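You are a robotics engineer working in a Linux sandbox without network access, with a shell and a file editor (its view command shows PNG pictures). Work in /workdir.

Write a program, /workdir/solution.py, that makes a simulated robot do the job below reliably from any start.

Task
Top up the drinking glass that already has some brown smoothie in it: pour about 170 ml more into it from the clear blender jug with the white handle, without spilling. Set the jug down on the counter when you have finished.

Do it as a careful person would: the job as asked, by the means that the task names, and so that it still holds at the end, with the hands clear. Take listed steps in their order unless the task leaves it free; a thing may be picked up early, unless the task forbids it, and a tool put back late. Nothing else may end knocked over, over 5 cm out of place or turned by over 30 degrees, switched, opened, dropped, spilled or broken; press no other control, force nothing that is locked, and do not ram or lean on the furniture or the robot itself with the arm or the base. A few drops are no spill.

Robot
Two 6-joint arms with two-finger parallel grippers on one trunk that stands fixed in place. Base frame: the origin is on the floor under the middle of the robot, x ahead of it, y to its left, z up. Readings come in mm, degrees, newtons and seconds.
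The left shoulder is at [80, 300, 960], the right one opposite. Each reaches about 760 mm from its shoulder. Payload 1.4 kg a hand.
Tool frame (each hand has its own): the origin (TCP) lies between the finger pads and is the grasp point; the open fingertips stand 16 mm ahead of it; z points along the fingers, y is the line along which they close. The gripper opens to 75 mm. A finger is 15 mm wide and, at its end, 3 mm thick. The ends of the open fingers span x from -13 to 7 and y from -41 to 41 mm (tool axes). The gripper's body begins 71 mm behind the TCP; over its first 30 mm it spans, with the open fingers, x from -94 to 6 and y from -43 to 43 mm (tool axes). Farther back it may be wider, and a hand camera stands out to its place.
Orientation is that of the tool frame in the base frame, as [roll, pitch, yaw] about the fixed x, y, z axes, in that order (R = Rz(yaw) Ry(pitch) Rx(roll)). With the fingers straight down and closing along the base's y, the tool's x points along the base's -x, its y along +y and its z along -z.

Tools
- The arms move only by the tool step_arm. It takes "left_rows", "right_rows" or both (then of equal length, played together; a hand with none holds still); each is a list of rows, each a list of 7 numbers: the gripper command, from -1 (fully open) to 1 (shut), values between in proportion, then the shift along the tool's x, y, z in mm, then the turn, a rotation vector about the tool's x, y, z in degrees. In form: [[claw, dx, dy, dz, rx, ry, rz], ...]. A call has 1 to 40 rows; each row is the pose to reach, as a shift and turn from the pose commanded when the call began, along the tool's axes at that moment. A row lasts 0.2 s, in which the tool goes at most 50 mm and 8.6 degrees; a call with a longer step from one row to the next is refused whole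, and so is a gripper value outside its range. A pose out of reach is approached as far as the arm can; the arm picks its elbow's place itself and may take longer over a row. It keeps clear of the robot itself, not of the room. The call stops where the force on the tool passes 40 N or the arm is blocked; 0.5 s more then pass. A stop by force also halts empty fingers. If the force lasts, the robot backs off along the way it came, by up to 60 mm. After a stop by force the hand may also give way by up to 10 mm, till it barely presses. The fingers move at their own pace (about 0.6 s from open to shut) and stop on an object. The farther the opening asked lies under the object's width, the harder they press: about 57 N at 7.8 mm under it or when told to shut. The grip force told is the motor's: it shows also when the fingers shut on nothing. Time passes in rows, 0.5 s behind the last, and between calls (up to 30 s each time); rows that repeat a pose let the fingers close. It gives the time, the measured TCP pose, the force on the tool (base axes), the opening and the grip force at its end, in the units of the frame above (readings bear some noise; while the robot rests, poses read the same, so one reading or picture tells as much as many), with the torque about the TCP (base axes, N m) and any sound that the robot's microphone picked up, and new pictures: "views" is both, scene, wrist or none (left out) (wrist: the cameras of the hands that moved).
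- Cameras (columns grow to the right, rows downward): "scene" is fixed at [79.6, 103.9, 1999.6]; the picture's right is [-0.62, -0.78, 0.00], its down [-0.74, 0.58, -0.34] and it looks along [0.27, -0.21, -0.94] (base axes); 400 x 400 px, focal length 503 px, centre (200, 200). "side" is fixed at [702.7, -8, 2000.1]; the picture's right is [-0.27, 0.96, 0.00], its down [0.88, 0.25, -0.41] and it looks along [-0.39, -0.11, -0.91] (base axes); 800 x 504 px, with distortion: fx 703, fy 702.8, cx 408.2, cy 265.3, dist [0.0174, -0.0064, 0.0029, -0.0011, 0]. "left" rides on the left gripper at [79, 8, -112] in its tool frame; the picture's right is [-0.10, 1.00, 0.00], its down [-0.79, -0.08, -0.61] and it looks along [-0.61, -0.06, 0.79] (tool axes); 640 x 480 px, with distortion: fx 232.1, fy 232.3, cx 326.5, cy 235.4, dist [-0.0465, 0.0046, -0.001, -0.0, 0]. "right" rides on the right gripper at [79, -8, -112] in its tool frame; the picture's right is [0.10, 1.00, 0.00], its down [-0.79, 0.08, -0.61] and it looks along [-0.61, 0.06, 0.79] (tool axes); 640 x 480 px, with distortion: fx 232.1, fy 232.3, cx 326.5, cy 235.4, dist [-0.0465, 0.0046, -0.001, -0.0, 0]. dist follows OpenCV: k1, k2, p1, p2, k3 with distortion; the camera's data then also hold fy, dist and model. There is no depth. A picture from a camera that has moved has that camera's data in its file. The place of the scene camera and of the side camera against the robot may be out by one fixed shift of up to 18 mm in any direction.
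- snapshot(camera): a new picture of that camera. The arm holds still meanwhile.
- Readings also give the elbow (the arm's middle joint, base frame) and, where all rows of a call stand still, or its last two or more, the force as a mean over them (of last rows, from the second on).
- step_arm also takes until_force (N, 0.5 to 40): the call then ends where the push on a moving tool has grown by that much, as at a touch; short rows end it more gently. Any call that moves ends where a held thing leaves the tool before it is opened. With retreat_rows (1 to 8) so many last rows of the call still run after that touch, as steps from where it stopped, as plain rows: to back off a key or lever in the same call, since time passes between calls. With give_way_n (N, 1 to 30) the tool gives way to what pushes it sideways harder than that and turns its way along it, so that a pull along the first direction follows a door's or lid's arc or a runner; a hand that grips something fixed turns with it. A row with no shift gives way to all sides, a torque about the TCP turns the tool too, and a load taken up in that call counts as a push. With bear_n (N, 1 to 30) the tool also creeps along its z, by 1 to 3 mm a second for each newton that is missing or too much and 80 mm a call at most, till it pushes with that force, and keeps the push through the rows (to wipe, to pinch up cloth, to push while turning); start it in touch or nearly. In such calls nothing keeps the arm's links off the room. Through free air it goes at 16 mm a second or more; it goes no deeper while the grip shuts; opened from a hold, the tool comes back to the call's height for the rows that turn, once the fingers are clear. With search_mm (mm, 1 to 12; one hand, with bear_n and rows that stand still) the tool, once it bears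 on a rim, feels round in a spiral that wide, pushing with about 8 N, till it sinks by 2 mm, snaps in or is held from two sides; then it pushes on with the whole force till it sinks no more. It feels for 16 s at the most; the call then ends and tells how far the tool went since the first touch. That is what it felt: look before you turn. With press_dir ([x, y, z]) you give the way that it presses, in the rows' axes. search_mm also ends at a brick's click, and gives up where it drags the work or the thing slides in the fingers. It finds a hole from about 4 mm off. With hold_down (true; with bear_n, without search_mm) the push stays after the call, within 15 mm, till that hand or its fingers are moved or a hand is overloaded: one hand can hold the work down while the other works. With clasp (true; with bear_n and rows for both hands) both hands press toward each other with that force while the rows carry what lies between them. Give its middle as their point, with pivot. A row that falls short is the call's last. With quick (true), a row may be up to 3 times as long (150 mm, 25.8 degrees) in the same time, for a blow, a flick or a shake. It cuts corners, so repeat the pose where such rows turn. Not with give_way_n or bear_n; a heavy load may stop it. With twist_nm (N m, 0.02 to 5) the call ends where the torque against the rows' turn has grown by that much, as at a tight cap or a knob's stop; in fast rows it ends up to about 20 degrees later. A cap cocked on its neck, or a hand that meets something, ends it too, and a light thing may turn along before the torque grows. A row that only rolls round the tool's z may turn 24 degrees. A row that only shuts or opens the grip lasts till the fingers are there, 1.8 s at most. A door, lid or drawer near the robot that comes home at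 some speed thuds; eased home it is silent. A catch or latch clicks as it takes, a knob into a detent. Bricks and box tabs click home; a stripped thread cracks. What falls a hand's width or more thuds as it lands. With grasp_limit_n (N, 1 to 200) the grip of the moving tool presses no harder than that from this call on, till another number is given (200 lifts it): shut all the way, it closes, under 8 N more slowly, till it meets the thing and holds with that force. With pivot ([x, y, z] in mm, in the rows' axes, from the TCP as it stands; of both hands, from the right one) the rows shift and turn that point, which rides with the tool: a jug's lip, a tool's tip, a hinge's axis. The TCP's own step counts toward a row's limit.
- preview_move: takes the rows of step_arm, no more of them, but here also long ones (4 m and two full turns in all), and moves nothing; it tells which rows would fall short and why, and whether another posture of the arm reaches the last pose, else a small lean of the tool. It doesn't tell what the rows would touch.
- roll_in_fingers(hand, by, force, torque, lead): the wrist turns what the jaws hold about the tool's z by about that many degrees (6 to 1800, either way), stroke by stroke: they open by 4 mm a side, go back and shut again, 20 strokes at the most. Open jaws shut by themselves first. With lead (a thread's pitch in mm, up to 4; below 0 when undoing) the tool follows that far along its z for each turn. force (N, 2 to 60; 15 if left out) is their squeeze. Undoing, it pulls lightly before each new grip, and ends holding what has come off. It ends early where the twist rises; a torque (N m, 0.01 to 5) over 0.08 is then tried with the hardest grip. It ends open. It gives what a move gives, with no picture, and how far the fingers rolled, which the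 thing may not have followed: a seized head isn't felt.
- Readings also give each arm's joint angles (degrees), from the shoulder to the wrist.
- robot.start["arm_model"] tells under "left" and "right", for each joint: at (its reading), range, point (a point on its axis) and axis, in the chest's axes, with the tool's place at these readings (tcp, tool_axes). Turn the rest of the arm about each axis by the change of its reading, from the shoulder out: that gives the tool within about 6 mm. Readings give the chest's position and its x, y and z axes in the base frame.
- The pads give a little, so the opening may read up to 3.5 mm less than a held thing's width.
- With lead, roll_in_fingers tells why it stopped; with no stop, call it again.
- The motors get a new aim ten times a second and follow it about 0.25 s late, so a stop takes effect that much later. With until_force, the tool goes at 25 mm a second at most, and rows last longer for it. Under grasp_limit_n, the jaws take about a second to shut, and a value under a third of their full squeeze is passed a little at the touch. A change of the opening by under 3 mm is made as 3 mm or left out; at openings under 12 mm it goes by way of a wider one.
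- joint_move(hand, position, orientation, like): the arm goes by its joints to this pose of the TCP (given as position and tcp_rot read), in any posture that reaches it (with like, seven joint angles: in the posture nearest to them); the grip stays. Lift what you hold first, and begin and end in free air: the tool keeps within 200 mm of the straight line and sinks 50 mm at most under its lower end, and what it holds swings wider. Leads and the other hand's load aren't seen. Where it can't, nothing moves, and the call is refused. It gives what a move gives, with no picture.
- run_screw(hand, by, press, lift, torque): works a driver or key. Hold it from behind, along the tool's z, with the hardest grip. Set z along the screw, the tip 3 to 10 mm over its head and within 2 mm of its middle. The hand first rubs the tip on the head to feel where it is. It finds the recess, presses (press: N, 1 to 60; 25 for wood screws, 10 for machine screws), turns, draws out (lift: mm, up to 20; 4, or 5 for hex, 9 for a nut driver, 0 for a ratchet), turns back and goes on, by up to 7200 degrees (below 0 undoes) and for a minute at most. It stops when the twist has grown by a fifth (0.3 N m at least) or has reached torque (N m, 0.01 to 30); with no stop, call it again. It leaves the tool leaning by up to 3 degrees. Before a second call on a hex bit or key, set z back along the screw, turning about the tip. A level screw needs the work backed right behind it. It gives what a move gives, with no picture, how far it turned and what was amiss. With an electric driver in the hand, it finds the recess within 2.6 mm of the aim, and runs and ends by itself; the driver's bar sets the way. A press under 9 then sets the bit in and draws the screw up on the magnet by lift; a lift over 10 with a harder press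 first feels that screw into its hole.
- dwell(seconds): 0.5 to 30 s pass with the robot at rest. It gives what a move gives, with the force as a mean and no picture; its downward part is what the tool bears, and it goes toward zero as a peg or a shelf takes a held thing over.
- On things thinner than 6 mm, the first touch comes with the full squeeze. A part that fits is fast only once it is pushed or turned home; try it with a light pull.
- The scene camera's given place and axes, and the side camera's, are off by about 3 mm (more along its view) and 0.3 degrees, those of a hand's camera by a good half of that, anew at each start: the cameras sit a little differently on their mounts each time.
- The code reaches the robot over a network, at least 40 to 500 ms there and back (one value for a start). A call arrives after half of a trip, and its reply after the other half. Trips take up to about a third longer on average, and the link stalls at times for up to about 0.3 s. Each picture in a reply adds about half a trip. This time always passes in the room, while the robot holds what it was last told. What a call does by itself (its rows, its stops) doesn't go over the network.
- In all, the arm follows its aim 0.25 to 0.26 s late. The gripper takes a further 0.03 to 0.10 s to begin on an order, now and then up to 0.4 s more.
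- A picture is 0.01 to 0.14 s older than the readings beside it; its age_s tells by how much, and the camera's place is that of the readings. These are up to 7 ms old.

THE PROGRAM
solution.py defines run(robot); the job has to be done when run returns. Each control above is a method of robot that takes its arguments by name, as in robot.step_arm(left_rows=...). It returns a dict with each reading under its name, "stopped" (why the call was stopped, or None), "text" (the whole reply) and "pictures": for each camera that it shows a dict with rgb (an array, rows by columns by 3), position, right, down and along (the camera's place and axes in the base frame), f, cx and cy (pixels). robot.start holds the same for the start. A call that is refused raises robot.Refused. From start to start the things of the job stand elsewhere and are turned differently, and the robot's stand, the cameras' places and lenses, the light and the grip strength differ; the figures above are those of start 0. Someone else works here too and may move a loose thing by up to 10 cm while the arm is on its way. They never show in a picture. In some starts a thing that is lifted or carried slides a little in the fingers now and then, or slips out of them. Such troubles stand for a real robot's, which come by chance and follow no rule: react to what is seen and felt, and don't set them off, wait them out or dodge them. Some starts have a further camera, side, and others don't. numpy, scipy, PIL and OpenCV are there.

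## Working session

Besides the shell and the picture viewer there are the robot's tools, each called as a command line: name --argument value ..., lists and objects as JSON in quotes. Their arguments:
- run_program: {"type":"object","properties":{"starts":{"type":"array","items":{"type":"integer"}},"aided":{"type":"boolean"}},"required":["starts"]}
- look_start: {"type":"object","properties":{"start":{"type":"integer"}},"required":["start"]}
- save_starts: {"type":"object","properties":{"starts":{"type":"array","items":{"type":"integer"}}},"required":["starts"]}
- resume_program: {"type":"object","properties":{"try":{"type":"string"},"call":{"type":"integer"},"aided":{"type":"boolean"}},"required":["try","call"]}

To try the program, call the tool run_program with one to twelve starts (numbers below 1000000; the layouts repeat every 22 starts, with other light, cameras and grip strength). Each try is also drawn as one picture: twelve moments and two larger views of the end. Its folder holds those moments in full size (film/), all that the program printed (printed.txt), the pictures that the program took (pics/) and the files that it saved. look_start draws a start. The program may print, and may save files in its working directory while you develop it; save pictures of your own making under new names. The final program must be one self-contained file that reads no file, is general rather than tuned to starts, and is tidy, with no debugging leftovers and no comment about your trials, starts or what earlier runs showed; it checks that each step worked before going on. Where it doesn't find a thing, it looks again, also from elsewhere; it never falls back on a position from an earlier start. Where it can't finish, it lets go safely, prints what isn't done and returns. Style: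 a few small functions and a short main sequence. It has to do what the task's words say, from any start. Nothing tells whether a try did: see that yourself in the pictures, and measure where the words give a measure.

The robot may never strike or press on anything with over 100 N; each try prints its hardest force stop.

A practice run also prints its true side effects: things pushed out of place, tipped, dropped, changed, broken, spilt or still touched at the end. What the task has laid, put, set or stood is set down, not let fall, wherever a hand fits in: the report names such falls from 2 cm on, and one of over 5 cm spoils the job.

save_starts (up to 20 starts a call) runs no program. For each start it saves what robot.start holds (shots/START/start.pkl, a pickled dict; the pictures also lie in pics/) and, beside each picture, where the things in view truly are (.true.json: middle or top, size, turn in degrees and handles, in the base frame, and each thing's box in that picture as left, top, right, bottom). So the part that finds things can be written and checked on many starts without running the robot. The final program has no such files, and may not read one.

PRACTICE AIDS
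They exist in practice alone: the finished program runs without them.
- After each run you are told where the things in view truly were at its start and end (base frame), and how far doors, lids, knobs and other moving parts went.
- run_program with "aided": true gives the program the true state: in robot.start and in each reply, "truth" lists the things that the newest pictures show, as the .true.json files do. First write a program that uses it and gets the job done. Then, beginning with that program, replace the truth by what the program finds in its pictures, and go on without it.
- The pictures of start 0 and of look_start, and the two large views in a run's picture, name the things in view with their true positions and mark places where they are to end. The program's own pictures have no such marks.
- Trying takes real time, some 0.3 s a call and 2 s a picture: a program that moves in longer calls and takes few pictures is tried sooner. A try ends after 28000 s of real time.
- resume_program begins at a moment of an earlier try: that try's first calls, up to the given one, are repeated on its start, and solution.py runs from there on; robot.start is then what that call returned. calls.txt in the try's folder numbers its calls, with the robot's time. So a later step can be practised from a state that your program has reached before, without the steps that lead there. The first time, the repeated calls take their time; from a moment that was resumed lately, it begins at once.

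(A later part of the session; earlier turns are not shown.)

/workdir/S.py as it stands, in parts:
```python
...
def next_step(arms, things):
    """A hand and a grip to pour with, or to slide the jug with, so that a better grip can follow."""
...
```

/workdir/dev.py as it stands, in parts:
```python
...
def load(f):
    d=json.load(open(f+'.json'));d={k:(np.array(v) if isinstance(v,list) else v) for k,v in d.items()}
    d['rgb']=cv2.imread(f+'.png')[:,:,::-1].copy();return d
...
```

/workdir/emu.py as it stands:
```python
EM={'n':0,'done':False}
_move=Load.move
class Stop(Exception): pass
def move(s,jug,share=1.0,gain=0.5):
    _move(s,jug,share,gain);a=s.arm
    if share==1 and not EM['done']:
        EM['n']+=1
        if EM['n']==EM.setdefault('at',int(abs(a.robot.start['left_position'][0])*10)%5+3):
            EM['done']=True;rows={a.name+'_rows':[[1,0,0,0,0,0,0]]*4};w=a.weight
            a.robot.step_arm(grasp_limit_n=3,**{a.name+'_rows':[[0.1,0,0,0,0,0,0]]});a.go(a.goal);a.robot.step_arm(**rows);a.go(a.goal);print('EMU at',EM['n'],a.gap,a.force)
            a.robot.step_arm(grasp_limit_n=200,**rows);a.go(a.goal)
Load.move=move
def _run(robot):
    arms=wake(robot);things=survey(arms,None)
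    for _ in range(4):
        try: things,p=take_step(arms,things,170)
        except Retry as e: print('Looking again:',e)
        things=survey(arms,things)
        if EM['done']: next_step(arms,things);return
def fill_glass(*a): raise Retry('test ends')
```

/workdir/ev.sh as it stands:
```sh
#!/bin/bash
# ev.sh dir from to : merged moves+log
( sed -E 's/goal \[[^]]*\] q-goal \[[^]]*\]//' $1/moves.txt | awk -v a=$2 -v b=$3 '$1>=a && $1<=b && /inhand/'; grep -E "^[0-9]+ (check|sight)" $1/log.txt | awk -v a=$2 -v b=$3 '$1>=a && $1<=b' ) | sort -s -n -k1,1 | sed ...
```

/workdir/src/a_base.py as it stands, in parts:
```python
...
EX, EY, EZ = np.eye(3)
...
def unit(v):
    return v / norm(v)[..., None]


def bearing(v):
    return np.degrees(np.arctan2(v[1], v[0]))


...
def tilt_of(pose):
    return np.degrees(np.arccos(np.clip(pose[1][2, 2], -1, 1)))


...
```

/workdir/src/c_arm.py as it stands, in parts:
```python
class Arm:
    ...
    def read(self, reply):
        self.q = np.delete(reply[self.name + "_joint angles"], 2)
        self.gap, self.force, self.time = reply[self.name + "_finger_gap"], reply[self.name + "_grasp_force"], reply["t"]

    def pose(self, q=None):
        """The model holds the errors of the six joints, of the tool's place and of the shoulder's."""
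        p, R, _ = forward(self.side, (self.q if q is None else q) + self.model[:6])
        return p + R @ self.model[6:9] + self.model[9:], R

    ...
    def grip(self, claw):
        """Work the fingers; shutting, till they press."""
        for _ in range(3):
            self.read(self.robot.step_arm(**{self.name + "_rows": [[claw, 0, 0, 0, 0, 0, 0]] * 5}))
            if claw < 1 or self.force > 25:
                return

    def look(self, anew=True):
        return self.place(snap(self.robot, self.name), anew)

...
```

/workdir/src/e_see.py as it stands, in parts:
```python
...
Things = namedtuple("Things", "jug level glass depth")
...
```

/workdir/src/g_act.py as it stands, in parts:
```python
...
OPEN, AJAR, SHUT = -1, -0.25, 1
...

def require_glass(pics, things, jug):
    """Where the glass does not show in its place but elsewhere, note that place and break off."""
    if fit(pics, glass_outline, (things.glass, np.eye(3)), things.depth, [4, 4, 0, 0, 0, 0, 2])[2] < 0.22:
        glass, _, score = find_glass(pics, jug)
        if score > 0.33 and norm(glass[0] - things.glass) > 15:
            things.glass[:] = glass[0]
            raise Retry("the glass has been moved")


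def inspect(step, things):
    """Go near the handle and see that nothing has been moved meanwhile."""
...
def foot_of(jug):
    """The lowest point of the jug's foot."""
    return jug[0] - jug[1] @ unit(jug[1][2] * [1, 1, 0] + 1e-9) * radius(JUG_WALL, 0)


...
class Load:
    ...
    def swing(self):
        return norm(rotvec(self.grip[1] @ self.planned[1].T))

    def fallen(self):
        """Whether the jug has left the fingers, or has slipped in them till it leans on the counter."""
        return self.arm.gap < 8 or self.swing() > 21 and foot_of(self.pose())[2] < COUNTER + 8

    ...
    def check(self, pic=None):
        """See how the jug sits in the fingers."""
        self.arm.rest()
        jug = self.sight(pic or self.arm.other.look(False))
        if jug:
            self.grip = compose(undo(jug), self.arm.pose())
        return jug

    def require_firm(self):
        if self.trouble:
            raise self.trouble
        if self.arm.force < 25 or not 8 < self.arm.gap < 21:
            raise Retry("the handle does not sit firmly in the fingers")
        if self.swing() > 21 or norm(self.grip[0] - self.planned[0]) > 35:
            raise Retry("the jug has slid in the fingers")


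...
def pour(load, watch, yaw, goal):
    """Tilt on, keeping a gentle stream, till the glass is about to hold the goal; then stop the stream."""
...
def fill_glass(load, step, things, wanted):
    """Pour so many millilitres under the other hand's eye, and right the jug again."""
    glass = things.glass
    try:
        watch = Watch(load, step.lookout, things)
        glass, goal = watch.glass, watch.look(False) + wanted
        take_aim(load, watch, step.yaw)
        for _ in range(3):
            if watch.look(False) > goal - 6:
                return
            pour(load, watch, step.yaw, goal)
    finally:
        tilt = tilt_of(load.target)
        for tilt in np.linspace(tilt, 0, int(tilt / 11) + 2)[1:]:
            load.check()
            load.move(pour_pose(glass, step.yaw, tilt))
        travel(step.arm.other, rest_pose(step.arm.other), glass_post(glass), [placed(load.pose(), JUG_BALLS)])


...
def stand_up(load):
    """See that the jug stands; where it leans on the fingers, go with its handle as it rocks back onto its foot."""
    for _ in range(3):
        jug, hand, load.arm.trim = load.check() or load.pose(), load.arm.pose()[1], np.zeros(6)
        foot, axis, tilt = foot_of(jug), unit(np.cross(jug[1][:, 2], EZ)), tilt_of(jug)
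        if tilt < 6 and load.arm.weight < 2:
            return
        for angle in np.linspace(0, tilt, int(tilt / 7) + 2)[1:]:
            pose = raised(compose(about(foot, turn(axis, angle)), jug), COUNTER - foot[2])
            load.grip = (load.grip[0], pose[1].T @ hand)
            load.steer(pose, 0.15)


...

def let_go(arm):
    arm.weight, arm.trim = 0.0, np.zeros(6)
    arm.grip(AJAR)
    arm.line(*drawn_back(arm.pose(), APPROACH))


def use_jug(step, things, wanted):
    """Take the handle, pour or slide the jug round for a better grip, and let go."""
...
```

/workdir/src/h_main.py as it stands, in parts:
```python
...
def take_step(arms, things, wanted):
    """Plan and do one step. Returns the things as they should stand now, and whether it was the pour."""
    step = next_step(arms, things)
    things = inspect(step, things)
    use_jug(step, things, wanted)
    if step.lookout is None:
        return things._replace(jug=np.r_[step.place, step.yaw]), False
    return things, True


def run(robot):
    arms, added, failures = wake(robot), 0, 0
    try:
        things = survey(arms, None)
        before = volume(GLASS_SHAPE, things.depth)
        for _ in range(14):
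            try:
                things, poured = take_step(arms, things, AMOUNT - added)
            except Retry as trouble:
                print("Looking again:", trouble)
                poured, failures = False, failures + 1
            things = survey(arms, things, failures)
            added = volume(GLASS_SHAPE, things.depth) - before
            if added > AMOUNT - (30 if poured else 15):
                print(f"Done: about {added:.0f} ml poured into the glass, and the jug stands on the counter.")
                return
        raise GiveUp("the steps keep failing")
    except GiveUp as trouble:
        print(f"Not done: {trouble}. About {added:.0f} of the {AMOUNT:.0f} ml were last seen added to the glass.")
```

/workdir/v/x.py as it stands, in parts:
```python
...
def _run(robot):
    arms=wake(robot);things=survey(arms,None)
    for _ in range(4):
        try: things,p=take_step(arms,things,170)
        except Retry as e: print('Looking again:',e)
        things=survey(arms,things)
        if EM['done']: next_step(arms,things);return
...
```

```bash
cd /workdir; cat src/a_base.py src/b_cam.py src/d_plan.py
```

```text
from collections import namedtuple
from contextlib import suppress
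from itertools import product, takewhile

import cv2
import numpy as np
from scipy.interpolate import CubicSpline
from scipy.ndimage import maximum_filter1d
from scipy.optimize import least_squares
from scipy.spatial.transform import Rotation

EX, EY, EZ = np.eye(3)
FORWARD = np.array([[0, 0, 1.0], [0, 1, 0], [-1, 0, 0]])
SIDE = {"left": 1, "right": -1}
LOW = np.array([-148, -88, 16, -88, 2, -118.0])
HIGH = np.array([173, 118, 175, 88, 178, 118.0])
STIFFNESS = np.array([80, 80, 80, 10, 10, 10.0])
FRICTION = np.array([0.18, 0.55, 0.5, 0.3, 0.3, 0.2])
WRIST = np.array([166.3, 0, -44])
COUNTER = 940.0


class GiveUp(Exception):
    """The job cannot go on."""


class Retry(Exception):
    """A step did not work; look again and plan anew."""


def turn(axis, degrees):
    return cv2.Rodrigues(np.asarray(axis, float) * np.radians(degrees))[0]


def rotvec(R):
    return Rotation.from_matrix(R).as_rotvec(degrees=True)


def norm(v):
    return np.linalg.norm(v, axis=-1)


def unit(v):
    return v / norm(v)[..., None]


def bearing(v):
    return np.degrees(np.arctan2(v[1], v[0]))


def heading(degrees):
    return np.array([np.cos(np.radians(degrees)), np.sin(np.radians(degrees)), 0])


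def aim(yaw, pitch, roll=0):
    """Tool axes with the fingers pointing along yaw, dipped by pitch."""
    return turn(EZ, yaw) @ turn(EY, pitch) @ turn(EX, roll) @ FORWARD


def compose(a, b):
    """Pose b, given in the axes of pose a, in the axes that a is given in. A pose is (place, axes)."""
    return a[0] + a[1] @ b[0], a[1] @ b[1]


def undo(a):
    return -a[1].T @ a[0], a[1].T


def about(point, R):
    """The pose that turns things about a point."""
    return point - R @ point, R


def tilt_of(pose):
    return np.degrees(np.arccos(np.clip(pose[1][2, 2], -1, 1)))


def raised(pose, by):
    return pose[0] + by * EZ, pose[1]


def upright(x, y, yaw, lift=0.0):
    return np.array([x, y, COUNTER + lift]), turn(EZ, yaw)


def forward(side, q):
    """Tool place, tool axes, and shoulder, elbow and the two wrist points."""
    R = turn(EZ, -side * q[0])
    points = [np.array([60, 300.0 * side, 960]) + 20 * R[:, 0]]
    for angle, link in ((q[1], [0, 0, 264]), (q[2] - 90, [245, 0, 60]), (q[3], [74, 0, 0])):
        R = R @ turn(EY, angle)
        points.append(points[-1] + R @ link)
    R = R @ turn(EZ, side * (q[4] - 90)) @ turn(EX, -side * q[5])
    return points[-1] + R @ WRIST, R @ FORWARD, np.array(points)


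def inverse(side, p, R):
    """Joint angles for a tool pose; the elbow comes out straight where it is too far."""
    R = R @ FORWARD.T
    w = p - R @ WRIST - [60, 300.0 * side, 960]
    swing = np.arctan2(w[1], w[0])
    M = turn(EZ, -np.degrees(swing)) @ R
    pitch = np.arctan2(-M[2, 0], M[0, 0])
    r, z = np.hypot(w[0], w[1]) - 20 - 74 * np.cos(pitch), w[2] + 74 * np.sin(pitch)
    d, fore = np.hypot(r, z), np.hypot(245, 60)
    q2 = np.arctan2(r, z) - np.arccos(np.clip((264**2 + d**2 - fore**2) / (528 * d), -1, 1))
    q3 = np.arccos(np.clip((d**2 - 264**2 - fore**2) / (528 * fore), -1, 1)) + np.arctan2(60, 245)
    q5 = np.pi / 2 + side * np.arcsin(np.clip(M[1, 0], -1, 1))
    q6 = side * np.arctan2(M[1, 2], M[1, 1])
    return np.degrees([-side * swing, q2, q3, pitch - q2 - q3 + np.pi / 2, q5, q6])


def jacobian(side, q, point):
    """Motion of a point on the tool (mm) and turn of the tool for one radian at each joint."""
    _, R, points = forward(side, q)
    base = turn(EZ, -side * q[0])
    up = base @ turn(EY, q[1] + q[2] + q[3] - 90) @ EZ
    axes = np.array([-side * EZ, base[:, 1], base[:, 1], base[:, 1], side * up, -side * R[:, 2]])
    origins = np.vstack([[60, 300.0 * side, 960], points, points[3]])
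    return np.hstack([np.cross(axes, point - origins), axes]).T


def sag(side, q, centre):
    """Degrees that each joint gives for one newton of load at this point of the tool."""
    p, R, _ = forward(side, q)
    return -np.degrees(jacobian(side, q, p + R @ centre)[2] / 1000 / STIFFNESS)


def slack(q):
    """Degrees left to the nearest joint limit."""
    return min((q - LOW).min(), (HIGH - q).min())


def strides(a, b, step=40):
    """How many moves of about this length lead from pose a to pose b."""
    return int(max(norm(b[0] - a[0]), 3 * norm(rotvec(b[1] @ a[1].T))) / step) + 1


def between(a, b, count):
    """Poses along the straight way from pose a (left out) to pose b."""
    spin = rotvec(b[1] @ a[1].T)
    return [(a[0] + (b[0] - a[0]) * t, turn(spin, t) @ a[1]) for t in np.arange(1, count + 1) / count]


def snap(robot, camera):
    return robot.snapshot(camera=camera)["pictures"][camera]


def project(pic, points):
    d = np.asarray(points) - pic["position"]
    z = np.maximum(d @ pic["along"], 0.2 * norm(d))
    x, y = d @ pic["right"] / z, d @ pic["down"] / z
    k1, k2, p1, p2, k3 = pic.get("dist", np.zeros(5))
    r = x * x + y * y
    x, y = x * k + 2 * p1 * x * y + p2 * (r + 2 * x * x), y * k + p1 * (r + 2 * y * y) + 2 * p2 * x * y
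    return np.stack([pic["cx"] + pic["f"] * x, pic["cy"] + pic.get("fy", pic["f"]) * y], -1)


def sample(image, uv):
    flat = uv.astype(np.float32).reshape(-1, uv.shape[-2], 2)
    out = cv2.remap(image, flat, None, cv2.INTER_LINEAR, borderMode=cv2.BORDER_REPLICATE)
    return out.reshape(uv.shape[:-1] + image.shape[2:])


def in_view(pic, uv):
    """Pixels that lie in the picture and are not hidden by the robot."""
    u, v = uv[..., 0], uv[..., 1]
    height, width = pic["rgb"].shape[:2]
    ok = (u > 2) & (u < width - 3) & (v > 2) & (v < height - 3)
    return ok & (sample(pic["hidden"], uv) == 0) if "hidden" in pic else ok


def gripper_mask(pic, p, R, gap):
    mask = np.zeros(pic["rgb"].shape[:2], np.uint8)
    mask[296:, 140:510] = 255
    finger = np.array([(8, -1, 17), (-13, -1, 17), (8, 4, 17), (8, -1, -71), (8, 24, -62), (-60, -1, -40)])
    for sign in (1, -1):
        corners = p + (finger + [0, gap / 2, 0]) * [1, sign, 1] @ R.T
        cv2.fillConvexPoly(mask, cv2.convexHull(project(pic, corners).astype(np.int32)), 255)
    return cv2.dilate(mask, np.ones((7, 7), np.uint8))


def hide(pic, body):
    """The picture with what these balls cover marked as hidden."""
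    mask = np.zeros(pic["rgb"].shape[:2], np.uint8) + pic.get("hidden", 0)
    for *centre, size in body:
        depth = (centre - pic["position"]) @ pic["along"]
        if depth > 0.3 * norm(centre - pic["position"]):
            cv2.circle(mask, project(pic, centre).astype(int).tolist(), int(size * pic["f"] / depth), 255, -1)
    return dict(pic, hidden=mask)


def displaced(pic, error):
    R = turn(error[3:], 1)
    eye, (p, tool) = pic["position"] + error[:3], pic["tool"]
    axes = {k: R @ pic[k] for k in ("right", "down", "along")}
    return dict(pic, position=eye, tool=(eye + R @ (p - pic["position"]), R @ tool), **axes)


def blur(image, sigma):
    return cv2.GaussianBlur(image, (0, 0), sigma)


CELL = 1.5
MAP_CORNER = np.array([300.0, -600.0])
MAP = np.dstack([*np.mgrid[300:1050:CELL, -600:600:CELL], np.full((500, 800), COUNTER)])


def speckles(pic):
    """The counter's pattern as seen from above, and where the picture shows it well."""
    uv, reach = project(pic, MAP), norm(MAP - pic["position"])
    ok = in_view(pic, uv) & (reach**2 < 7 * pic["f"] * (pic["position"][2] - COUNTER))
    flat = sample(np.log(cv2.cvtColor(pic["rgb"], cv2.COLOR_RGB2GRAY) + np.float32(10)), uv)
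    flat = blur(flat, 1.3 if "tool" in pic else 0.7) - blur(flat, 4)
    return flat / np.sqrt(blur(flat * flat, 6) + 1e-4) * ok, ok


def match_speckles(reference, pic, search, half=14):
    """Places on the counter as the picture has them, and as the reference has them."""
    flat, ok = speckles(pic)
    ok = cv2.erode((ok & reference[1]).astype(np.uint8), np.ones((2 * half - 3,) * 2, np.uint8))
    pairs = []
    for i, j in (np.argwhere(ok[half:-half:half, half:-half:half]) + 1) * half:
        i0, j0 = max(0, i - half - search), max(0, j - half - search)
        area = reference[0][i0:i + half + search + 1, j0:j + half + search + 1]
        c = cv2.matchTemplate(area, flat[i - half:i + half + 1, j - half:j + half + 1], cv2.TM_CCOEFF_NORMED)
        a, b = np.unravel_index(c.argmax(), c.shape)
        if c[a, b] > 0.4 and 0 < a < c.shape[0] - 1 and 0 < b < c.shape[1] - 1:
            pairs.append((i, j, i0 + half + a + peak(*c[a - 1:a + 2, b]), j0 + half + b + peak(*c[a, b - 1:b + 2])))
    pairs = np.reshape(pairs, (-1, 2, 2)) * CELL + MAP_CORNER
    return pairs[:, 0], pairs[:, 1]


def peak(left, middle, right):
    return 0.5 * (left - right) / (left - 2 * middle + right - 1e-9)


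def register(reference, pic, error):
    """How far a hand's camera truly lies from its reading, by the counter's pattern; None if unseen."""
    for search in (40, 10, 4):
        guess = displaced(pic, error)
        seen, true = match_speckles(reference, guess, search)
        if len(seen) < 12:
            return None
        _, good = cv2.findHomography(seen, true, cv2.RANSAC, 4 if search > 20 else 2.5, maxIters=4000)
        if good is None:
            return None
        good = good.ravel() > 0
        rays = (np.c_[seen, np.full(len(seen), COUNTER)] - guess["position"])[good] @ turn(error[3:], 1)

        def misfit(e, start=error):
            r, eye = rays @ turn(e[3:], 1).T, pic["position"] + e[:3]
            hits = (eye + r * (COUNTER - eye[2]) / r[:, 2:])[:, :2]
            return np.r_[(hits - true[good]).ravel(), (e - start) / [15, 15, 15, 5, 5, 5]]

        error = least_squares(misfit, error, loss="soft_l1").x
    return error if good.sum() >= 30 and norm(error[:3]) < 50 and norm(error[3:]) < 15 else None


HAND_BALLS = np.array([[-3, 32, 4, 14], [-3, -32, 4, 14], [-22, 28, -32, 28], [-22, -28, -32, 28],
                       [-18, 22, -85, 32], [-18, -22, -85, 32], [-70, 22, -85, 32], [-70, -22, -85, 32],
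                       [-44, 0, -125, 42], [-44, 0, -170, 58], [85, 0, -118, 22], [40, 0, -118, 14]], float)
JUG_BALLS = np.array([[0, 0, 40, 62], [0, 0, 110, 64], [0, 0, 195, 80], [-90, 0, 200, 38], [-85, 0, 125, 38]], float)
GLASS_TOP, GLASS_RADIUS = COUNTER + 114, 42.0
JUG_HEIGHT = 245.0


def placed(pose, body):
    return np.c_[pose[0] + body[:, :3] @ pose[1].T, body[:, 3]]


def balls(arm, q):
    """The arm as balls: x, y, z, radius."""
    _, elbow, wrist, _ = forward(arm.side, q)[2]
    return np.vstack([placed(arm.pose(q), HAND_BALLS), np.c_[np.linspace(elbow, wrist, 5), [50, 42, 42, 42, 50]]])


def glass_post(glass):
    """The glass as an upright post: x, y, radius, top."""
    return [(*glass[:2], GLASS_RADIUS + 2, GLASS_TOP)]


def all_posts(things):
    place, spout, top = things.jug[:2], heading(things.jug[2])[:2], COUNTER + JUG_HEIGHT
    return [(*(place + 5 * spout), 71, top), (*(place - 95 * spout), 35, top)] + glass_post(things.glass)


def post_room(body, posts):
    x, y, z, r = body.T
    return min(((np.hypot(np.maximum(np.hypot(x - px, y - py) - size, 0), np.maximum(z - top, 0)) - r).min()
                for px, py, size, top in posts), default=np.inf)


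def ball_room(body, other):
    return (norm(body[:, None, :3] - other[:, :3]) - body[:, 3:] - other[:, 3]).min()


def clearance(body, posts, other):
    """Least room between these balls and low things on the counter, upright things, and other balls."""
    x, _, z, r = body.T
    low = (np.hypot(np.maximum(320 - x, 0), np.maximum(z - COUNTER - 45, 0)) - r).min()
    return min(low, post_room(body, posts), ball_room(body, other) - 10)


def route(arm, target, posts, other):
    """Corners of a free way through joint space."""
    start = arm.goal
    need = min(25, *(clearance(balls(arm, q), posts, other) - 3 for q in (start, target)))

    def free(a, b):
        steps = np.linspace(a, b, int(abs(b - a).max() / 3) + 2)[1:]
        return all(clearance(balls(arm, q), posts, other) > need for q in steps)

    if free(start, target):
        return [target]
    random = np.random.default_rng(0)
    for attempt in range(600):
        shares = (0.5,) if attempt < 150 else (0.15, 0.85)
        away = np.array([0, -20, -15, 0, 0, 0]) + random.normal(0, [10, 15, 15, 15, 15, 5]) * min(2, 0.5 + attempt / 60)
        corners = [np.clip(start + (target - start) * s + away, LOW + 5, HIGH - 5) for s in shares] + [target]
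        if all(free(a, b) for a, b in zip([start] + corners, corners)):
            return corners
    raise GiveUp(f"no free way for the {arm.name} arm")


def travel(arm, target, posts, load=()):
    """Move an empty hand round the things, the other arm and what that holds."""
    if abs(target - arm.goal).max() > 0.1:
        arm.trim = np.zeros(6)
        for corner in route(arm, target, posts, np.vstack([balls(arm.other, arm.other.q), *load])):
            for q in np.linspace(arm.goal, corner, int(abs(corner - arm.goal).max() / 35) + 2)[1:]:
                arm.go(q)


def rest_pose(arm, view=0):
    """Drawn back from the counter, looking over it in one of several ways."""
    x, y, z, yaw, pitch = ((250, 285, 1150, -10, 36), (275, 250, 1230, -10, 48), (260, 380, 1190, -22, 42))[view % 3]
    return inverse(arm.side, np.array([x, y * arm.side, z]), aim(yaw * arm.side, pitch))
```

```bash
cd /workdir; cat src/e_see.py src/f_hold.py
```

```text
HANDLE_KNOTS = np.array([(-67, 230), (-82, 232), (-96.5, 228), (-107, 216), (-113.4, 200), (-115.2, 180), (-113, 160.5),
                         (-108.2, 141), (-101.7, 123), (-92, 107), (-79, 95), (-60, 85)])
HANDLE_CURVE = CubicSpline(np.arange(12), np.insert(HANDLE_KNOTS, 1, 0, axis=1))
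HANDLE, HANDLE_WAY = HANDLE_CURVE(np.arange(0.5, 10.6, 0.5)), unit(HANDLE_CURVE(np.arange(0.5, 10.6, 0.5), 1))
JUG_SHAPE = (45.3, 49.3, 0.064)
JUG_WALL = (0, 49.4, 0.064)
GLASS_SHAPE = (7.3, 30.0, 0.09)
Things = namedtuple("Things", "jug level glass depth")


def radius(shape, z):
    """Inner radius of a vessel; shape is its floor's height, the radius there and the wall's slope."""
    return shape[1] + shape[2] * (z - shape[0])


def volume(shape, level):
    """Millilitres in an upright vessel."""
    a, b = shape[1], radius(shape, level)
    return np.pi * (level - shape[0]) * (a * a + a * b + b * b) / 3000


def wall(shape, angles, z):
    r = radius(shape, z)
    return np.stack(np.broadcast_arrays(r * np.cos(angles), r * np.sin(angles), z), -1)


def arc(shape, angles, height):
    """Points along a vessel's wall at height(angle), and their way there."""
    here, ahead = (wall(shape, a, height(a)) for a in (angles, angles + 0.01))
    return np.c_[here, unit(ahead - here)]


def sides(shape, angles, z):
    """Points on a vessel's wall, and the way up the wall."""
    here = wall(shape, angles, z)
    return np.c_[here, wall(shape, angles, z + 1) - here]


def column_outline(eye, up, level, shape=JUG_SHAPE):
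    """Outline of the smoothie in a vessel's own axes: sides, floor, and the surface's near and far edge."""
    def surface(angles):
        lean = up[0] * np.cos(angles) + up[1] * np.sin(angles)
        return np.maximum((level - lean * radius(shape, 0)) / (up[2] + shape[2] * lean), shape[0])

    facing, fan = np.arctan2(eye[1], eye[0]), np.linspace(-0.8, 0.8, 9)
    half = np.arccos(min(radius(shape, level) / np.hypot(*eye[:2]), 0.7))
    angles = facing + np.repeat([half, -half], 6)
    z = shape[0] + (surface(angles) - shape[0]) * np.tile(np.linspace(0.08, 0.92, 6), 2)
    return np.vstack([sides(shape, angles, z),
                      arc(shape, facing + fan * half, lambda _: shape[0]),
                      arc(shape, facing + fan * half, surface),
                      arc(shape, facing + np.pi + fan * (np.pi - half), surface)])


def handle_outline(eye, *_):
    out = unit(np.cross(HANDLE_WAY, HANDLE - eye))
    out = out * np.hypot(7 * norm(out[:, ::2]), 10 * out[:, 1])[:, None]
    return np.vstack([np.c_[HANDLE + out, HANDLE_WAY], np.c_[HANDLE - out, HANDLE_WAY]])


def jug_outline(eye, up, level):
    return np.vstack([handle_outline(eye), column_outline(eye, up, level)])


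def whole_jug_outline(eye, up, level):
    """The same with the clear wall's sides, rim and foot."""
    facing, half = np.arctan2(eye[1], eye[0]), np.arccos(min(60 / np.hypot(*eye[:2]), 0.7))
    return np.vstack([jug_outline(eye, up, level),
                      sides(JUG_WALL, facing + np.repeat([half, -half], 8), np.tile(np.linspace(10, 225, 8), 2)),
                      arc(JUG_WALL, np.linspace(0.6, 2 * np.pi - 0.6, 12), lambda _: JUG_HEIGHT),
                      arc(JUG_WALL, facing + np.linspace(-0.8, 0.8, 5) * half, lambda _: 0)])


def glass_outline(eye, up, level):
    angles = np.arange(14) * np.pi / 7 + np.arctan2(eye[1], eye[0])
    rim = arc((0, GLASS_RADIUS, 0), angles, lambda _: GLASS_TOP - COUNTER)
    return np.vstack([column_outline(eye, up, level, GLASS_SHAPE), rim])


def colours(pic):
    """Brightness and redness, on a log scale."""
    if "colours" not in pic:
        image = blur(np.log(pic["rgb"] + np.float32(8)), 0.7)
        pic["colours"] = np.dstack([image.mean(2), 1.5 * (image[..., 0] - image[..., 2])])
    return pic["colours"]


def draw(pic, outline, pose, level):
    """Pixels of an outline, and its way there."""
    p, R = pose
    lines = outline((pic["position"] - p) @ R, R[2], level)
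    uv = project(pic, p + lines[:, :3] @ R.T)
    return uv, project(pic, p + (lines[:, :3] + lines[:, 3:]) @ R.T) - uv


def edges(pic, uv, way, reach):
    """Edge strength across an outline, at steps of half a pixel out to reach pixels; and the way across."""
    across, steps = unit(way)[:, ::-1] * [1, -1], np.arange(-2 * reach - 2, 2 * reach + 3) / 2
    along = np.linspace(-4.5, 4.5, 7)[:, None, None] * way[:, None, None]
    spots = uv[:, None, None] + along + steps[:, None] * across[:, None, None]
    band = sample(colours(pic), spots).mean(1)
    strength = np.tanh(norm(band[:, 4:] - band[:, :-4]) / 0.15)
    seen = in_view(pic, spots[:, 3, 2:-2])
    usual = (strength * seen).sum(1, keepdims=True) / (seen.sum(1, keepdims=True) + 1e-6)
    return (strength - usual) * seen, across


def fit(pics, outline, pose, level, spread, pivot=np.zeros(3), reach=40):
    """Lay an outline on the pictures' edges. Spread: likely change of place, turn about pivot, and level."""
    def state(x):
        p, R = about(pivot, turn(x[3:6], 1))
        return compose(pose, (p + x[:3], R)), level + x[6]

    random, x, spread = np.random.default_rng(0), np.zeros(7), np.array(spread) + 1e-4
    for scale in (1, 0.4, 0.15):
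        tables, slopes = [], []
        for pic in pics:
            uv, way = draw(pic, outline, *state(x))
            table, across = edges(pic, uv, way, reach)
            moved = np.array([draw(pic, outline, *state(x + d))[0] for d in 0.1 * np.eye(7)])
            tables.append(table)
            slopes.append(20 * ((moved - uv) * across).sum(2))
        table, slope = np.vstack(tables), np.hstack(slopes)
        step, cover = np.zeros(7), np.diag(spread * scale) ** 2
        for soft in (6 * scale, 4 * scale, 3 * scale, 2 * scale, 1 * scale, 0.1):
            tries = random.multivariate_normal(step, cover, 800)
            spots = np.dstack(np.broadcast_arrays(tries @ slope + 2 * reach, np.arange(len(table))))
            scores = sample(cv2.GaussianBlur(table, (25, 1), soft), spots).sum(1)
            best = tries[np.argsort((((x + tries) / spread) ** 2).sum(1) / 4 - scores)[:30]]
            step, cover = best.mean(0), 1.5 * np.cov(best.T) + 0.03 * cover
        x = x + step
    return (*state(x), scores.max() / max(20, table.any(1).sum()))


def brownness(pic):
    """How much darker and redder than the counter each pixel is, from 0 to 1."""
    near = MAP[100:330:5, 150:650:5]
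    uv = project(pic, near)
    good = in_view(pic, uv) & (norm(near - pic["position"]) < 3.2 * (pic["position"][2] - COUNTER))
    light, red = np.moveaxis(colours(pic) - np.median(sample(blur(colours(pic), 2), uv)[good], 0), -1, 0)
    return np.clip(red / 0.3, 0, 1) * np.clip((-light - 0.1) / 0.4, 0, 1)


def column_map(pics, shape, level):
    """For places on the counter, how well a brown column there fits all the pictures."""
    places, total, count = MAP[50:350:4, 100:700:4], 0, 0.3
    r, middle = radius(shape, level), places + EZ * (shape[0] + level) / 2
    for pic in pics:
        brown = blur(brownness(pic), 1)
        view = unit(middle - pic["position"])
        right = unit(np.cross(view, EZ))
        up = np.cross(right, view)
        up = up * ((level - shape[0]) / 2 * up[..., 2:] + r * abs(view[..., 2:]))

        def mean(spots):
            return np.mean([sample(brown, project(pic, middle + a * r * right + b * up)) for a, b in spots], 0)

        inside = mean([(a, b) for a in (-0.75, -0.3, 0.3, 0.75) for b in (-0.5, 0, 0.5)])
        outside = mean([(1.35, 0), (-1.35, 0), (1.3, -0.6), (-1.3, -0.6), (0.5, -1.5), (-0.5, -1.5)])
        seen = in_view(pic, project(pic, middle))
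        total, count = total + seen * np.log(0.15 + inside * (1 - outside) ** 2), count + seen
    return places, np.exp((total + 0.3 * np.log(0.15)) / count) * (count > 2)


def find_columns(pics, outline, shape, levels, taken=()):
    """Places where a brown column of about one of these heights may stand, the best first: pose, level, score."""
    fits = []
    for level in levels:
        places, scores = column_map(pics, shape, level)
        for place in taken:
            scores[norm(places - place) < 100] = 0
        for _ in range(7):
            place = places[np.unravel_index(scores.argmax(), scores.shape)]
            scores[norm(places - place) < 40] = 0
            fits.append(fit(pics, outline, (place, np.eye(3)), level, [15, 15, 0, 0, 0, 0, 14]))
    fits.sort(key=lambda found: max(0, abs(found[1] - np.mean(levels)) - 35) / 50 - found[2])
    return [a for i, a in enumerate(fits) if all(norm(a[0][0] - b[0][0]) > 50 for b in fits[:i])]


def find_glass(pics, jug):
    return find_columns(pics, glass_outline, GLASS_SHAPE, (45, 80), [jug[0]])[0]


def jug_guesses(pics, place):
    """The few poses of a jug at this place in which its handle meets most edges."""
    poses = [(place, turn(EZ, yaw)) for yaw in range(0, 360, 3)]
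    scores = sum(np.array([edges(pic, *draw(pic, handle_outline, pose, 0), 8)[0][:, 14:19].max(1).mean()
                           for pose in poses]) for pic in pics)
    peaks = scores * (scores == maximum_filter1d(scores, 9, mode="wrap"))
    return [poses[i] for i in np.argsort(-peaks)[:4]]


def best_fit(fits):
    return max(fits, key=lambda found: found[2])


def find_things(pics):
    """The jug and the glass, or None where the pictures do not show both well."""
    jug, level, good = best_fit(fit(pics, whole_jug_outline, pose, level, [5, 5, 0, 0, 0, 4, 4])
                                for column, level, _ in find_columns(pics, column_outline, JUG_SHAPE, (72, 92))[:3]
                                for pose in jug_guesses(pics, column[0]))
    glass, depth, fair = find_glass(pics, jug)
    if good < 0.24 or fair < 0.3:
        return None
    return Things(np.r_[jug[0][:2], bearing(jug[1][:, 0])], level, glass[0], depth)
GRIP_POINT, GRIP_LEAN = np.array([-115.0, 0, 177]), 4
LIP = np.array([75, 0, 245.0])
HOLD = np.array([0, 0, -5.0])
LIFT, APPROACH = 20.0, 78.0
SAFELY_ON_COUNTER = 520.0
GRIPS = {(10, 0): 0, (20, 0): 0.15, (3, 0): 0.2, (30, 0): 0.3, (10, 25): 0.1, (3, 25): 0.3, (10, 50): 0.2, (25, 50): 0.3,
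         (10, -10): 0.5, (25, -10): 0.6, (15, 85): 0.3}
Step = namedtuple("Step", "cost arm grip yaw lookout place", defaults=[None] * 5)


def grip_pose(side, pitch, skew):
    """The tool in the jug's axes, from one side, with one finger through the handle's loop."""
    R = turn(EY, GRIP_LEAN) @ aim(-(90 - skew) * side, pitch)
    return GRIP_POINT - R @ HOLD, R


def drawn_back(pose, by):
    return pose[0] - by * pose[1][:, 2], pose[1]


def mass_centre(jug, grip):
    """The middle of the load in the tool's axes; it runs toward the lip as the jug tilts."""
    return (np.array([0.2, 0, 0.3]) * tilt_of(jug) + 95 * EZ - grip[0]) @ grip[1]


def pour_pose(glass, yaw, tilt):
    """The jug with its lip over the glass, or beside it while it is still nearly upright."""
    R, (c, s, _) = turn(EZ, yaw) @ turn(EY, tilt), heading(tilt)
    lip = glass + EZ * max(GLASS_TOP - COUNTER + 32 + max(0, 64 - tilt), LIFT + 245 * c - 17 * s)
    return lip - heading(yaw) * (7 + 1.3 * max(0, 52 - tilt)) - R @ LIP, R


def margin(arm, grip, jugs, glass):
    """Room left to the joint limits (degrees) and to the glass (mm) while the arm holds the jug in these poses."""
    least = 40
    for jug in jugs:
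        q = arm.joints(*compose(jug, grip))
        if min(least, slack(q)) <= 0:
            return 0
        strained = q - 10.5 * sag(arm.side, q, mass_centre(jug, grip))
        least = min(least, slack(q), slack(strained), post_room(balls(arm, q), glass_post(glass)) - 5)
    return least


def reach_margin(arm, grip, jug, glass):
    """The same for taking the standing jug, or letting go of it."""
    least = 40
    for back in (0, APPROACH / 2, APPROACH):
        q = arm.joints(*drawn_back(compose(upright(*jug), grip), back))
        if min(least, slack(q) - 3) <= 0:
            return 0
        least = min(least, slack(q) - 3, post_room(balls(arm, q), glass_post(glass)) - 3)
    return least


def penalty(room):
    return 3 / room if room > 1 else np.inf


def lookouts(arm, glass):
    """Places round the glass that this hand's camera can take: cost, joint angles, eye, way of looking, balls."""
    for around, distance, askew in product(range(80, 300, 10), (250, 300, 360, 430), (0, 12, -12, 24, -24)):
        eye, yaw = glass + distance * heading(around) + 130 * EZ, around + 180 + askew
        R = aim(yaw, np.degrees(np.arctan2(130, distance - 35)) - 2 + abs(askew) / 12)
        q = arm.joints(eye - R @ [79, 8 * arm.side, -112], R)
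        if slack(q) > 3:
            yield distance / 600 + abs(askew) / 200 + 1 / slack(q), q, eye, heading(yaw), balls(arm, q)


def best_lookout(arm, grip, yaw, glass, places):
    """Cost and joint angles of the place that best shows the glass and the tilted jug, clear of the pouring arm."""
    jugs = [pour_pose(glass, yaw, tilt) for tilt in (0, 30, 60, 80)]
    bodies = [np.vstack([balls(arm, arm.joints(*compose(jug, grip))), placed(jug, JUG_BALLS)]) for jug in jugs]
    best = (np.inf, None)
    for cost, q, eye, ahead, body in places:
        cost += (unit(glass - eye) @ heading(yaw)) ** 2
        ray = np.c_[np.linspace(eye, glass + 60 * EZ, 10), np.linspace(5, 35, 10)][:-2]
        if cost < best[0] and unit(jugs[2][0] - eye) @ ahead > 0.75 and ball_room(ray, np.vstack(bodies[2:])) > 0:
            best = min(best, (cost + penalty(ball_room(body, np.vstack(bodies)) - 20), q), key=lambda b: b[0])
    return best


def pour_steps(arm, grip, glass, places):
    """Ways that the spout may point while this hand pours, the jug being on the robot's side of the glass."""
    steps = []
    for yaw in range(-60, 101, 10):
        cost = penalty(margin(arm, grip, [pour_pose(glass, yaw, tilt) for tilt in (80, 55, 30, 0)], glass) - 4)
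        if cost < np.inf:
            view, lookout = best_lookout(arm, grip, yaw, glass, places)
            steps.append(Step(cost + view + max(0, abs(yaw) - 80) / 100, arm, grip, yaw, lookout))
    return sorted(steps, key=lambda step: step.cost)


def way_round(glass, a, b, count):
    """Poses from pose a (left out) to pose b, on a curve that passes the glass on the robot's side."""
    ends = [(np.hypot(*(p - glass)[:2]), bearing(p - glass) % 360, p[2] - glass[2]) for p, _ in (a, b)]
    curve = np.linspace(*ends, count + 1)[1:]
    return [(glass + r * heading(angle) + z * EZ, R) for (r, angle, z), (_, R) in zip(curve, between(a, b, count))]


def carry_cost(step, jug, glass):
    """Cost of carrying the jug from its place to where the pour begins."""
    swing = abs(bearing(jug - glass) % 360 - (step.yaw + 180))
    way = [upright(*jug, LIFT + 10)] + way_round(glass, upright(*jug, LIFT), pour_pose(glass, step.yaw, 0), 8)
    if swing > 135 or min(post_room(placed(pose, JUG_BALLS), glass_post(glass)) for pose in way) < 18:
        return np.inf
    return penalty(margin(step.arm, step.grip, way, glass)) + (swing / 110) ** 2


def best_plan(holds, things, place):
    """The first step of the cheapest plan in which the jug may be slid to this place and turned there."""
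    jugs = [np.r_[place, things.jug[2] + yaw] for yaw in range(0, 360, 6)] + [things.jug]
    best, slides, glass = [Step(np.inf)] * len(jugs), [], things.glass
    for hold, pours in holds:
        *ring, now = [reach_margin(hold.arm, hold.grip, jug, glass) for jug in jugs]
        safe = np.r_[np.minimum(ring, (np.minimum(np.roll(ring, 1), np.roll(ring, -1)) + ring) / 2), now]
        for i in np.flatnonzero(safe > 1):
            cost = hold.cost + penalty(safe[i])
            for step in pours:
                if cost + step.cost < best[i].cost:
                    step = step._replace(cost=cost + step.cost + carry_cost(step, jugs[i], glass))
                    best[i] = min(best[i], step, key=lambda s: s.cost)
            for way in (1, -1):
                for k in takewhile(lambda k: ring[k] > 0, (i + way * np.arange(30)) % len(ring)):
                    slides.append((i, k, hold._replace(cost=cost + penalty(ring[k]), yaw=jugs[k][2], place=place)))
    for i, k, step in slides * 3:
        if step.cost + best[k].cost < best[i].cost:
            best[i] = step._replace(cost=step.cost + best[k].cost)
    return best[-1]


def next_step(arms, things):
    """A hand and a grip to pour with, or to slide the jug with, so that a better grip can follow."""
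    holds, here, glass = [], things.jug[:2], things.glass
    for arm in arms:
        places = list(lookouts(arm.other, glass))
        for side, ((pitch, skew), extra) in product((1, -1), GRIPS.items()):
            grip = grip_pose(side, pitch, skew)
            pours = pour_steps(arm, grip, glass, places) if skew == 0 and pitch < 30 else []
            holds.append((Step(1 + extra, arm, grip), pours))
    nearer = np.clip(here[0] - SAFELY_ON_COUNTER, 0, 60)
    places = [here - [nearer, 0], here - [nearer, 0] + [0, 50 * np.sign(glass[1] - here[1])]]
    plans = [best_plan(holds, things, p) for p in [here] + [p for p in places if norm(p - glass[:2]) > 200]]
    step = min(plans, key=lambda plan: plan.cost + 0.2 * (plan is not plans[0]))
    if step.arm is None:
        raise Retry("no hand can take the jug's handle and pour from here")
    return step


def inspect_pose(step, things):
    """On the way to the handle, looking down at the jug and the counter."""
    arm, posts = step.arm, all_posts(things)
    handle, R = compose(upright(*things.jug), step.grip)
    near = handle - 110 * heading(bearing(R[:, 2])) + 30 * EZ
    for p in np.linspace(near, arm.pose(rest_pose(arm))[0], 15):
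        q = arm.joints(p, aim(bearing(handle - p), 38))
        if slack(q) > 5 and post_room(balls(arm, q), posts) > 25:
            return q
    return rest_pose(arm)
```

```bash
cd /workdir; ./ev.sh runs/045_start20 36 70; echo; ./ev.sh runs/045_start17 50 100
```

```text
36 check [0.24] gap 16 [5 4 4] [1. 1 2] err [-5 11 -2. ] [1 1 0] 1
37 l err [4 -0 -5] w 10 gap 16 50 inhand [9 -2 8] [0 0. 1] foot 14 tilt 2
38 check [0.25] gap 16 [9 4 6] [0 0 2] err [-4 9 -1] [0 1. 0] 2
39 l err [-1 -0 4] w 10 gap 16 49 inhand [9 -1 6] [1. -0 1] foot 25 tilt 1
40 l err [0 0 0] w 10 gap 16 49 inhand [4 -5 7] [3 1. 5] foot 18 tilt 3
42 l err [0. 3. 113] w 10 gap 33 0 inhand [49 11 139] [18 21. 10] foot 0 tilt 0
46 l err [2 0 108] w 10 gap 0 38 inhand [51 8 134] [18 20 9] foot 0 tilt 0
48 l err [3 1 108] w 10 gap 0 38 inhand [53. 9 134] [18 20 9] foot 0 tilt 0
50 sight None [0.07, 0.08, 0.09] true yaw 17 tilt 0 [415.0, -86.0, 1063]
52 sight None [0.07, 0.08, 0.09] true yaw 17 tilt 0 [415.0, -86.0, 1063]
54 sight None [0.07, 0.08, 0.08] true yaw 17 tilt 0 [415.0, -86.0, 1063]
55 l err [-11 5 96] w 1 gap 0 38 inhand [56 6 79] [32 34 8] foot 0 tilt 0
56 l err [-16 4 92] w 1 gap 0 38 inhand [55 6 80] [34 35 9] foot 0 tilt 4
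57 l err [-14. 6 93] w 1 gap 0 38 inhand [54 6 82] [37. 40. 9] foot 1 tilt 8
58 l err [-14 7 94. ] w 1 gap 0 38 inhand [53 8 85] [40 43 8] foot 0 tilt 13
59 sight None [0.07, 0.05, 0.06] true yaw 18 tilt 13 [440.0, -101.0, 1075]
61 l err [-14 13 76] w 1 gap 0 38 inhand [54 19 52] [53. 59 -7] foot 2 tilt 18
62 l err [-5 4 40] w 1 gap 0 39 inhand [56 23 16] [56 60 -8] foot 2 tilt 29
63 l err [-2 2 19] w 1 gap 0 38 inhand [221 109 -130] [125 11 -3] foot 8 tilt 88
64 sight None [7, 0.07, 0.07, 0.08] true yaw 23 tilt 88 [446.0, -255.0, 990]

50 check [0.23] gap 16 [0. -1 9] [5 -0 -1] err [-8 -2 0] [2 0 -1] 1
52 r err [0 0. -0] w 9 gap 16 52 inhand [4 -10 10] [3 -1 0] foot 18 tilt 2
53 r err [0 9. 19] w 9 gap 27 2 inhand [1 -8 13] [12. 16 1] foot 1 tilt 15
55 r err [-3 0 84] w 9 gap 33 0 inhand [31 52 113] [22 -1 21. ] foot 0 tilt 0
59 r err [-3 2 83] w 9 gap 0 0 inhand [32 50 112] [21 -1 21. ] foot 0 tilt 0
61 r err [-3 2 84] w 9 gap 0 0 inhand [33 50 113] [22. -1 20] foot 0 tilt 0
63 sight None [0.07, 0.08, 0.07] true yaw 113 tilt 0 [579.0, -232.0, 1063]
65 sight None [0.07, 0.05, 0.06] true yaw 113 tilt 0 [579.0, -232.0, 1063]
68 sight None [0.06, 0.06, 0.04] true yaw 113 tilt 0 [579.0, -232.0, 1063]
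70 r err [-0 0 12] w 1 gap 0 0 inhand [30 32 23] [24 -1 20] foot 0 tilt 0
71 r err [-1 -0 14] w 1 gap 0 0 inhand [27 16 25] [24 -1 20] foot 0 tilt 0
72 r err [-2 -2 14] w 1 gap 0 1 inhand [23 2 24. ] [24 -1 22] foot 0 tilt 0
73 check [25, 0.2, 0.21, 0.21] gap 0 [0 -4 -2] [4 9 30] err [35 -15 4] [-16 16 6] 0
78 r err [-0 3 -3] w 1 gap 0 0 inhand [18 4 25] [25 -1. 23] foot 1 tilt 2
79 r err [-1 4 3] w 1 gap 0 0 inhand [17 4 25] [26 -2 23] foot 0 tilt 2
79 r err [-2 5 11] w 1 gap 0 0 inhand [15 2 24] [32. -5 21] foot 1 tilt 7
80 r err [-2 1 18] w 1 gap 0 0 inhand [13 0 23. ] [36 -8 20] foot 2 tilt 12
82 check [0] gap 0 [2. 4 1] [34 -0 23] err [-0 -16 3] [-0 8 0] 12
84 r err [-0 3 11] w 1 gap 0 0 inhand [13 -0 22] [35 -8 20] foot 2 tilt 9
85 r err [-1 6 14] w 1 gap 0 0 inhand [12 -0 21] [30 -8 21] foot 1 tilt 6
92 r err [-1 3 20] w 0 gap 30 0 inhand [31. 3 18] [34 -2 -4. ] foot 0 tilt 6
93 r err [-2 -0 25. ] w 0 gap 30 0 inhand [32 3. 16] [34. -2 -4] foot 1 tilt 5
94 r err [2 -4 16] w 0 gap 30 0 inhand [36 2 19] [33 -2 -4] foot 2 tilt 16
95 r err [2 -3 -1] w 0 gap 30 0 inhand [36. 2 23] [33 -2 -4] foot 3 tilt 34
97 r err [-22 -6 -54] w 0 gap 30 0 inhand [36. 7 30. ] [33 -1 -4] foot -2 tilt 61
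98 r err [-6 -5 -11] w 0 gap 30 0 inhand [34 8 30. ] [32 -1. -4] foot 45 tilt 66
```

```bash
cd /workdir; python - <<'E'
import re
p='src/g_act.py';s=open(p).read()
s=s.replace('''    require_glass(pics, things, jug)
    return things._replace(jug=np.r_[jug[0][:2], bearing(jug[1][:, 0])])
''','''    require_glass(pics, things, jug)
    things.jug[:] = stance(jug)
''')
s=s.replace('''        jug, hand, load.arm.trim = load.check() or load.pose(), load.arm.pose()[1], np.zeros(6)
        foot, axis, tilt = foot_of(jug), unit(np.cross(jug[1][:, 2], EZ)), tilt_of(jug)
        if tilt < 6 and load.arm.weight < 2:
            return
''','''        jug, hand, load.arm.trim = load.check() or load.pose(), load.arm.pose()[1], np.zeros(6)
        foot, axis, tilt = foot_of(jug), unit(np.cross(jug[1][:, 2], EZ)), tilt_of(jug)
        if load.arm.empty() or tilt < 6 and load.arm.weight < 2:
            return
''')
s=s.replace('''        return self.arm.gap < 8 or self.swing() > 21''','''        return self.arm.empty() or self.swing() > 21''')
s=s.replace('''        if self.arm.force < 25 or not 8 < self.arm.gap < 21:''','''        if self.arm.empty() or self.arm.force < 25 or self.arm.gap > 21:''')
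s=s.replace('''def let_go(arm):
    arm.weight, arm.trim = 0.0, np.zeros(6)
    arm.grip(AJAR)
''','''def let_go(arm):
    """Free the handle and draw the fingers straight back from where they are."""
    if not arm.empty():
        arm.grip(AJAR)
    arm.goal, arm.weight, arm.trim = arm.q, 0.0, np.zeros(6)
''')
s=s.replace('''    finally:
        let_go(step.arm)''','''    finally:
        things.jug[:] = stance(load.target)
        let_go(step.arm)''')
open(p,'w').write(s)
p='src/c_arm.py';s=open(p).read()
s=s.replace('''    def look(self, anew=True):''','''    def empty(self):
        """Whether the fingers have shut on nothing."""
        return self.gap < 8

    def look(self, anew=True):''')
open(p,'w').write(s)
p='src/a_base.py';s=open(p).read()
s=s.replace('''def forward(side, q):''','''def stance(pose):
    """Place on the counter and yaw."""
    return np.r_[pose[0][:2], bearing(pose[1][:, 0])]


def forward(side, q):''')
open(p,'w').write(s)
p='src/e_see.py';s=open(p).read()
s=s.replace("Things(np.r_[jug[0][:2], bearing(jug[1][:, 0])], level","Things(stance(jug), level")
open(p,'w').write(s)
p='src/h_main.py';s=open(p).read()
s=s.replace('''    """Plan and do one step. Returns the things as they should stand now, and whether it was the pour."""
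    step = next_step(arms, things)
    things = inspect(step, things)
    use_jug(step, things, wanted)
    if step.lookout is None:
        return things._replace(jug=np.r_[step.place, step.yaw]), False
    return things, True
''','''    """Plan and do one step; tells whether it was the pour."""
    step = next_step(arms, things)
    inspect(step, things)
    use_jug(step, things, wanted)
    return step.lookout is not None
''')
s=s.replace("things, poured = take_step(","poured = take_step(")
open(p,'w').write(s)
s=open('emu.py').read().replace("things,p=take_step","p=take_step");open('emu.py','w').write(s)
E
grep -n "DBG\['first'\]\|setdefault('first'" dbg.py; cat dbg.py emu.py > v/x.py; ./mk.sh v/x.py; python -c "import solution"
```

```text
64:        DBG.setdefault('first',r);DBG['last']=r
```

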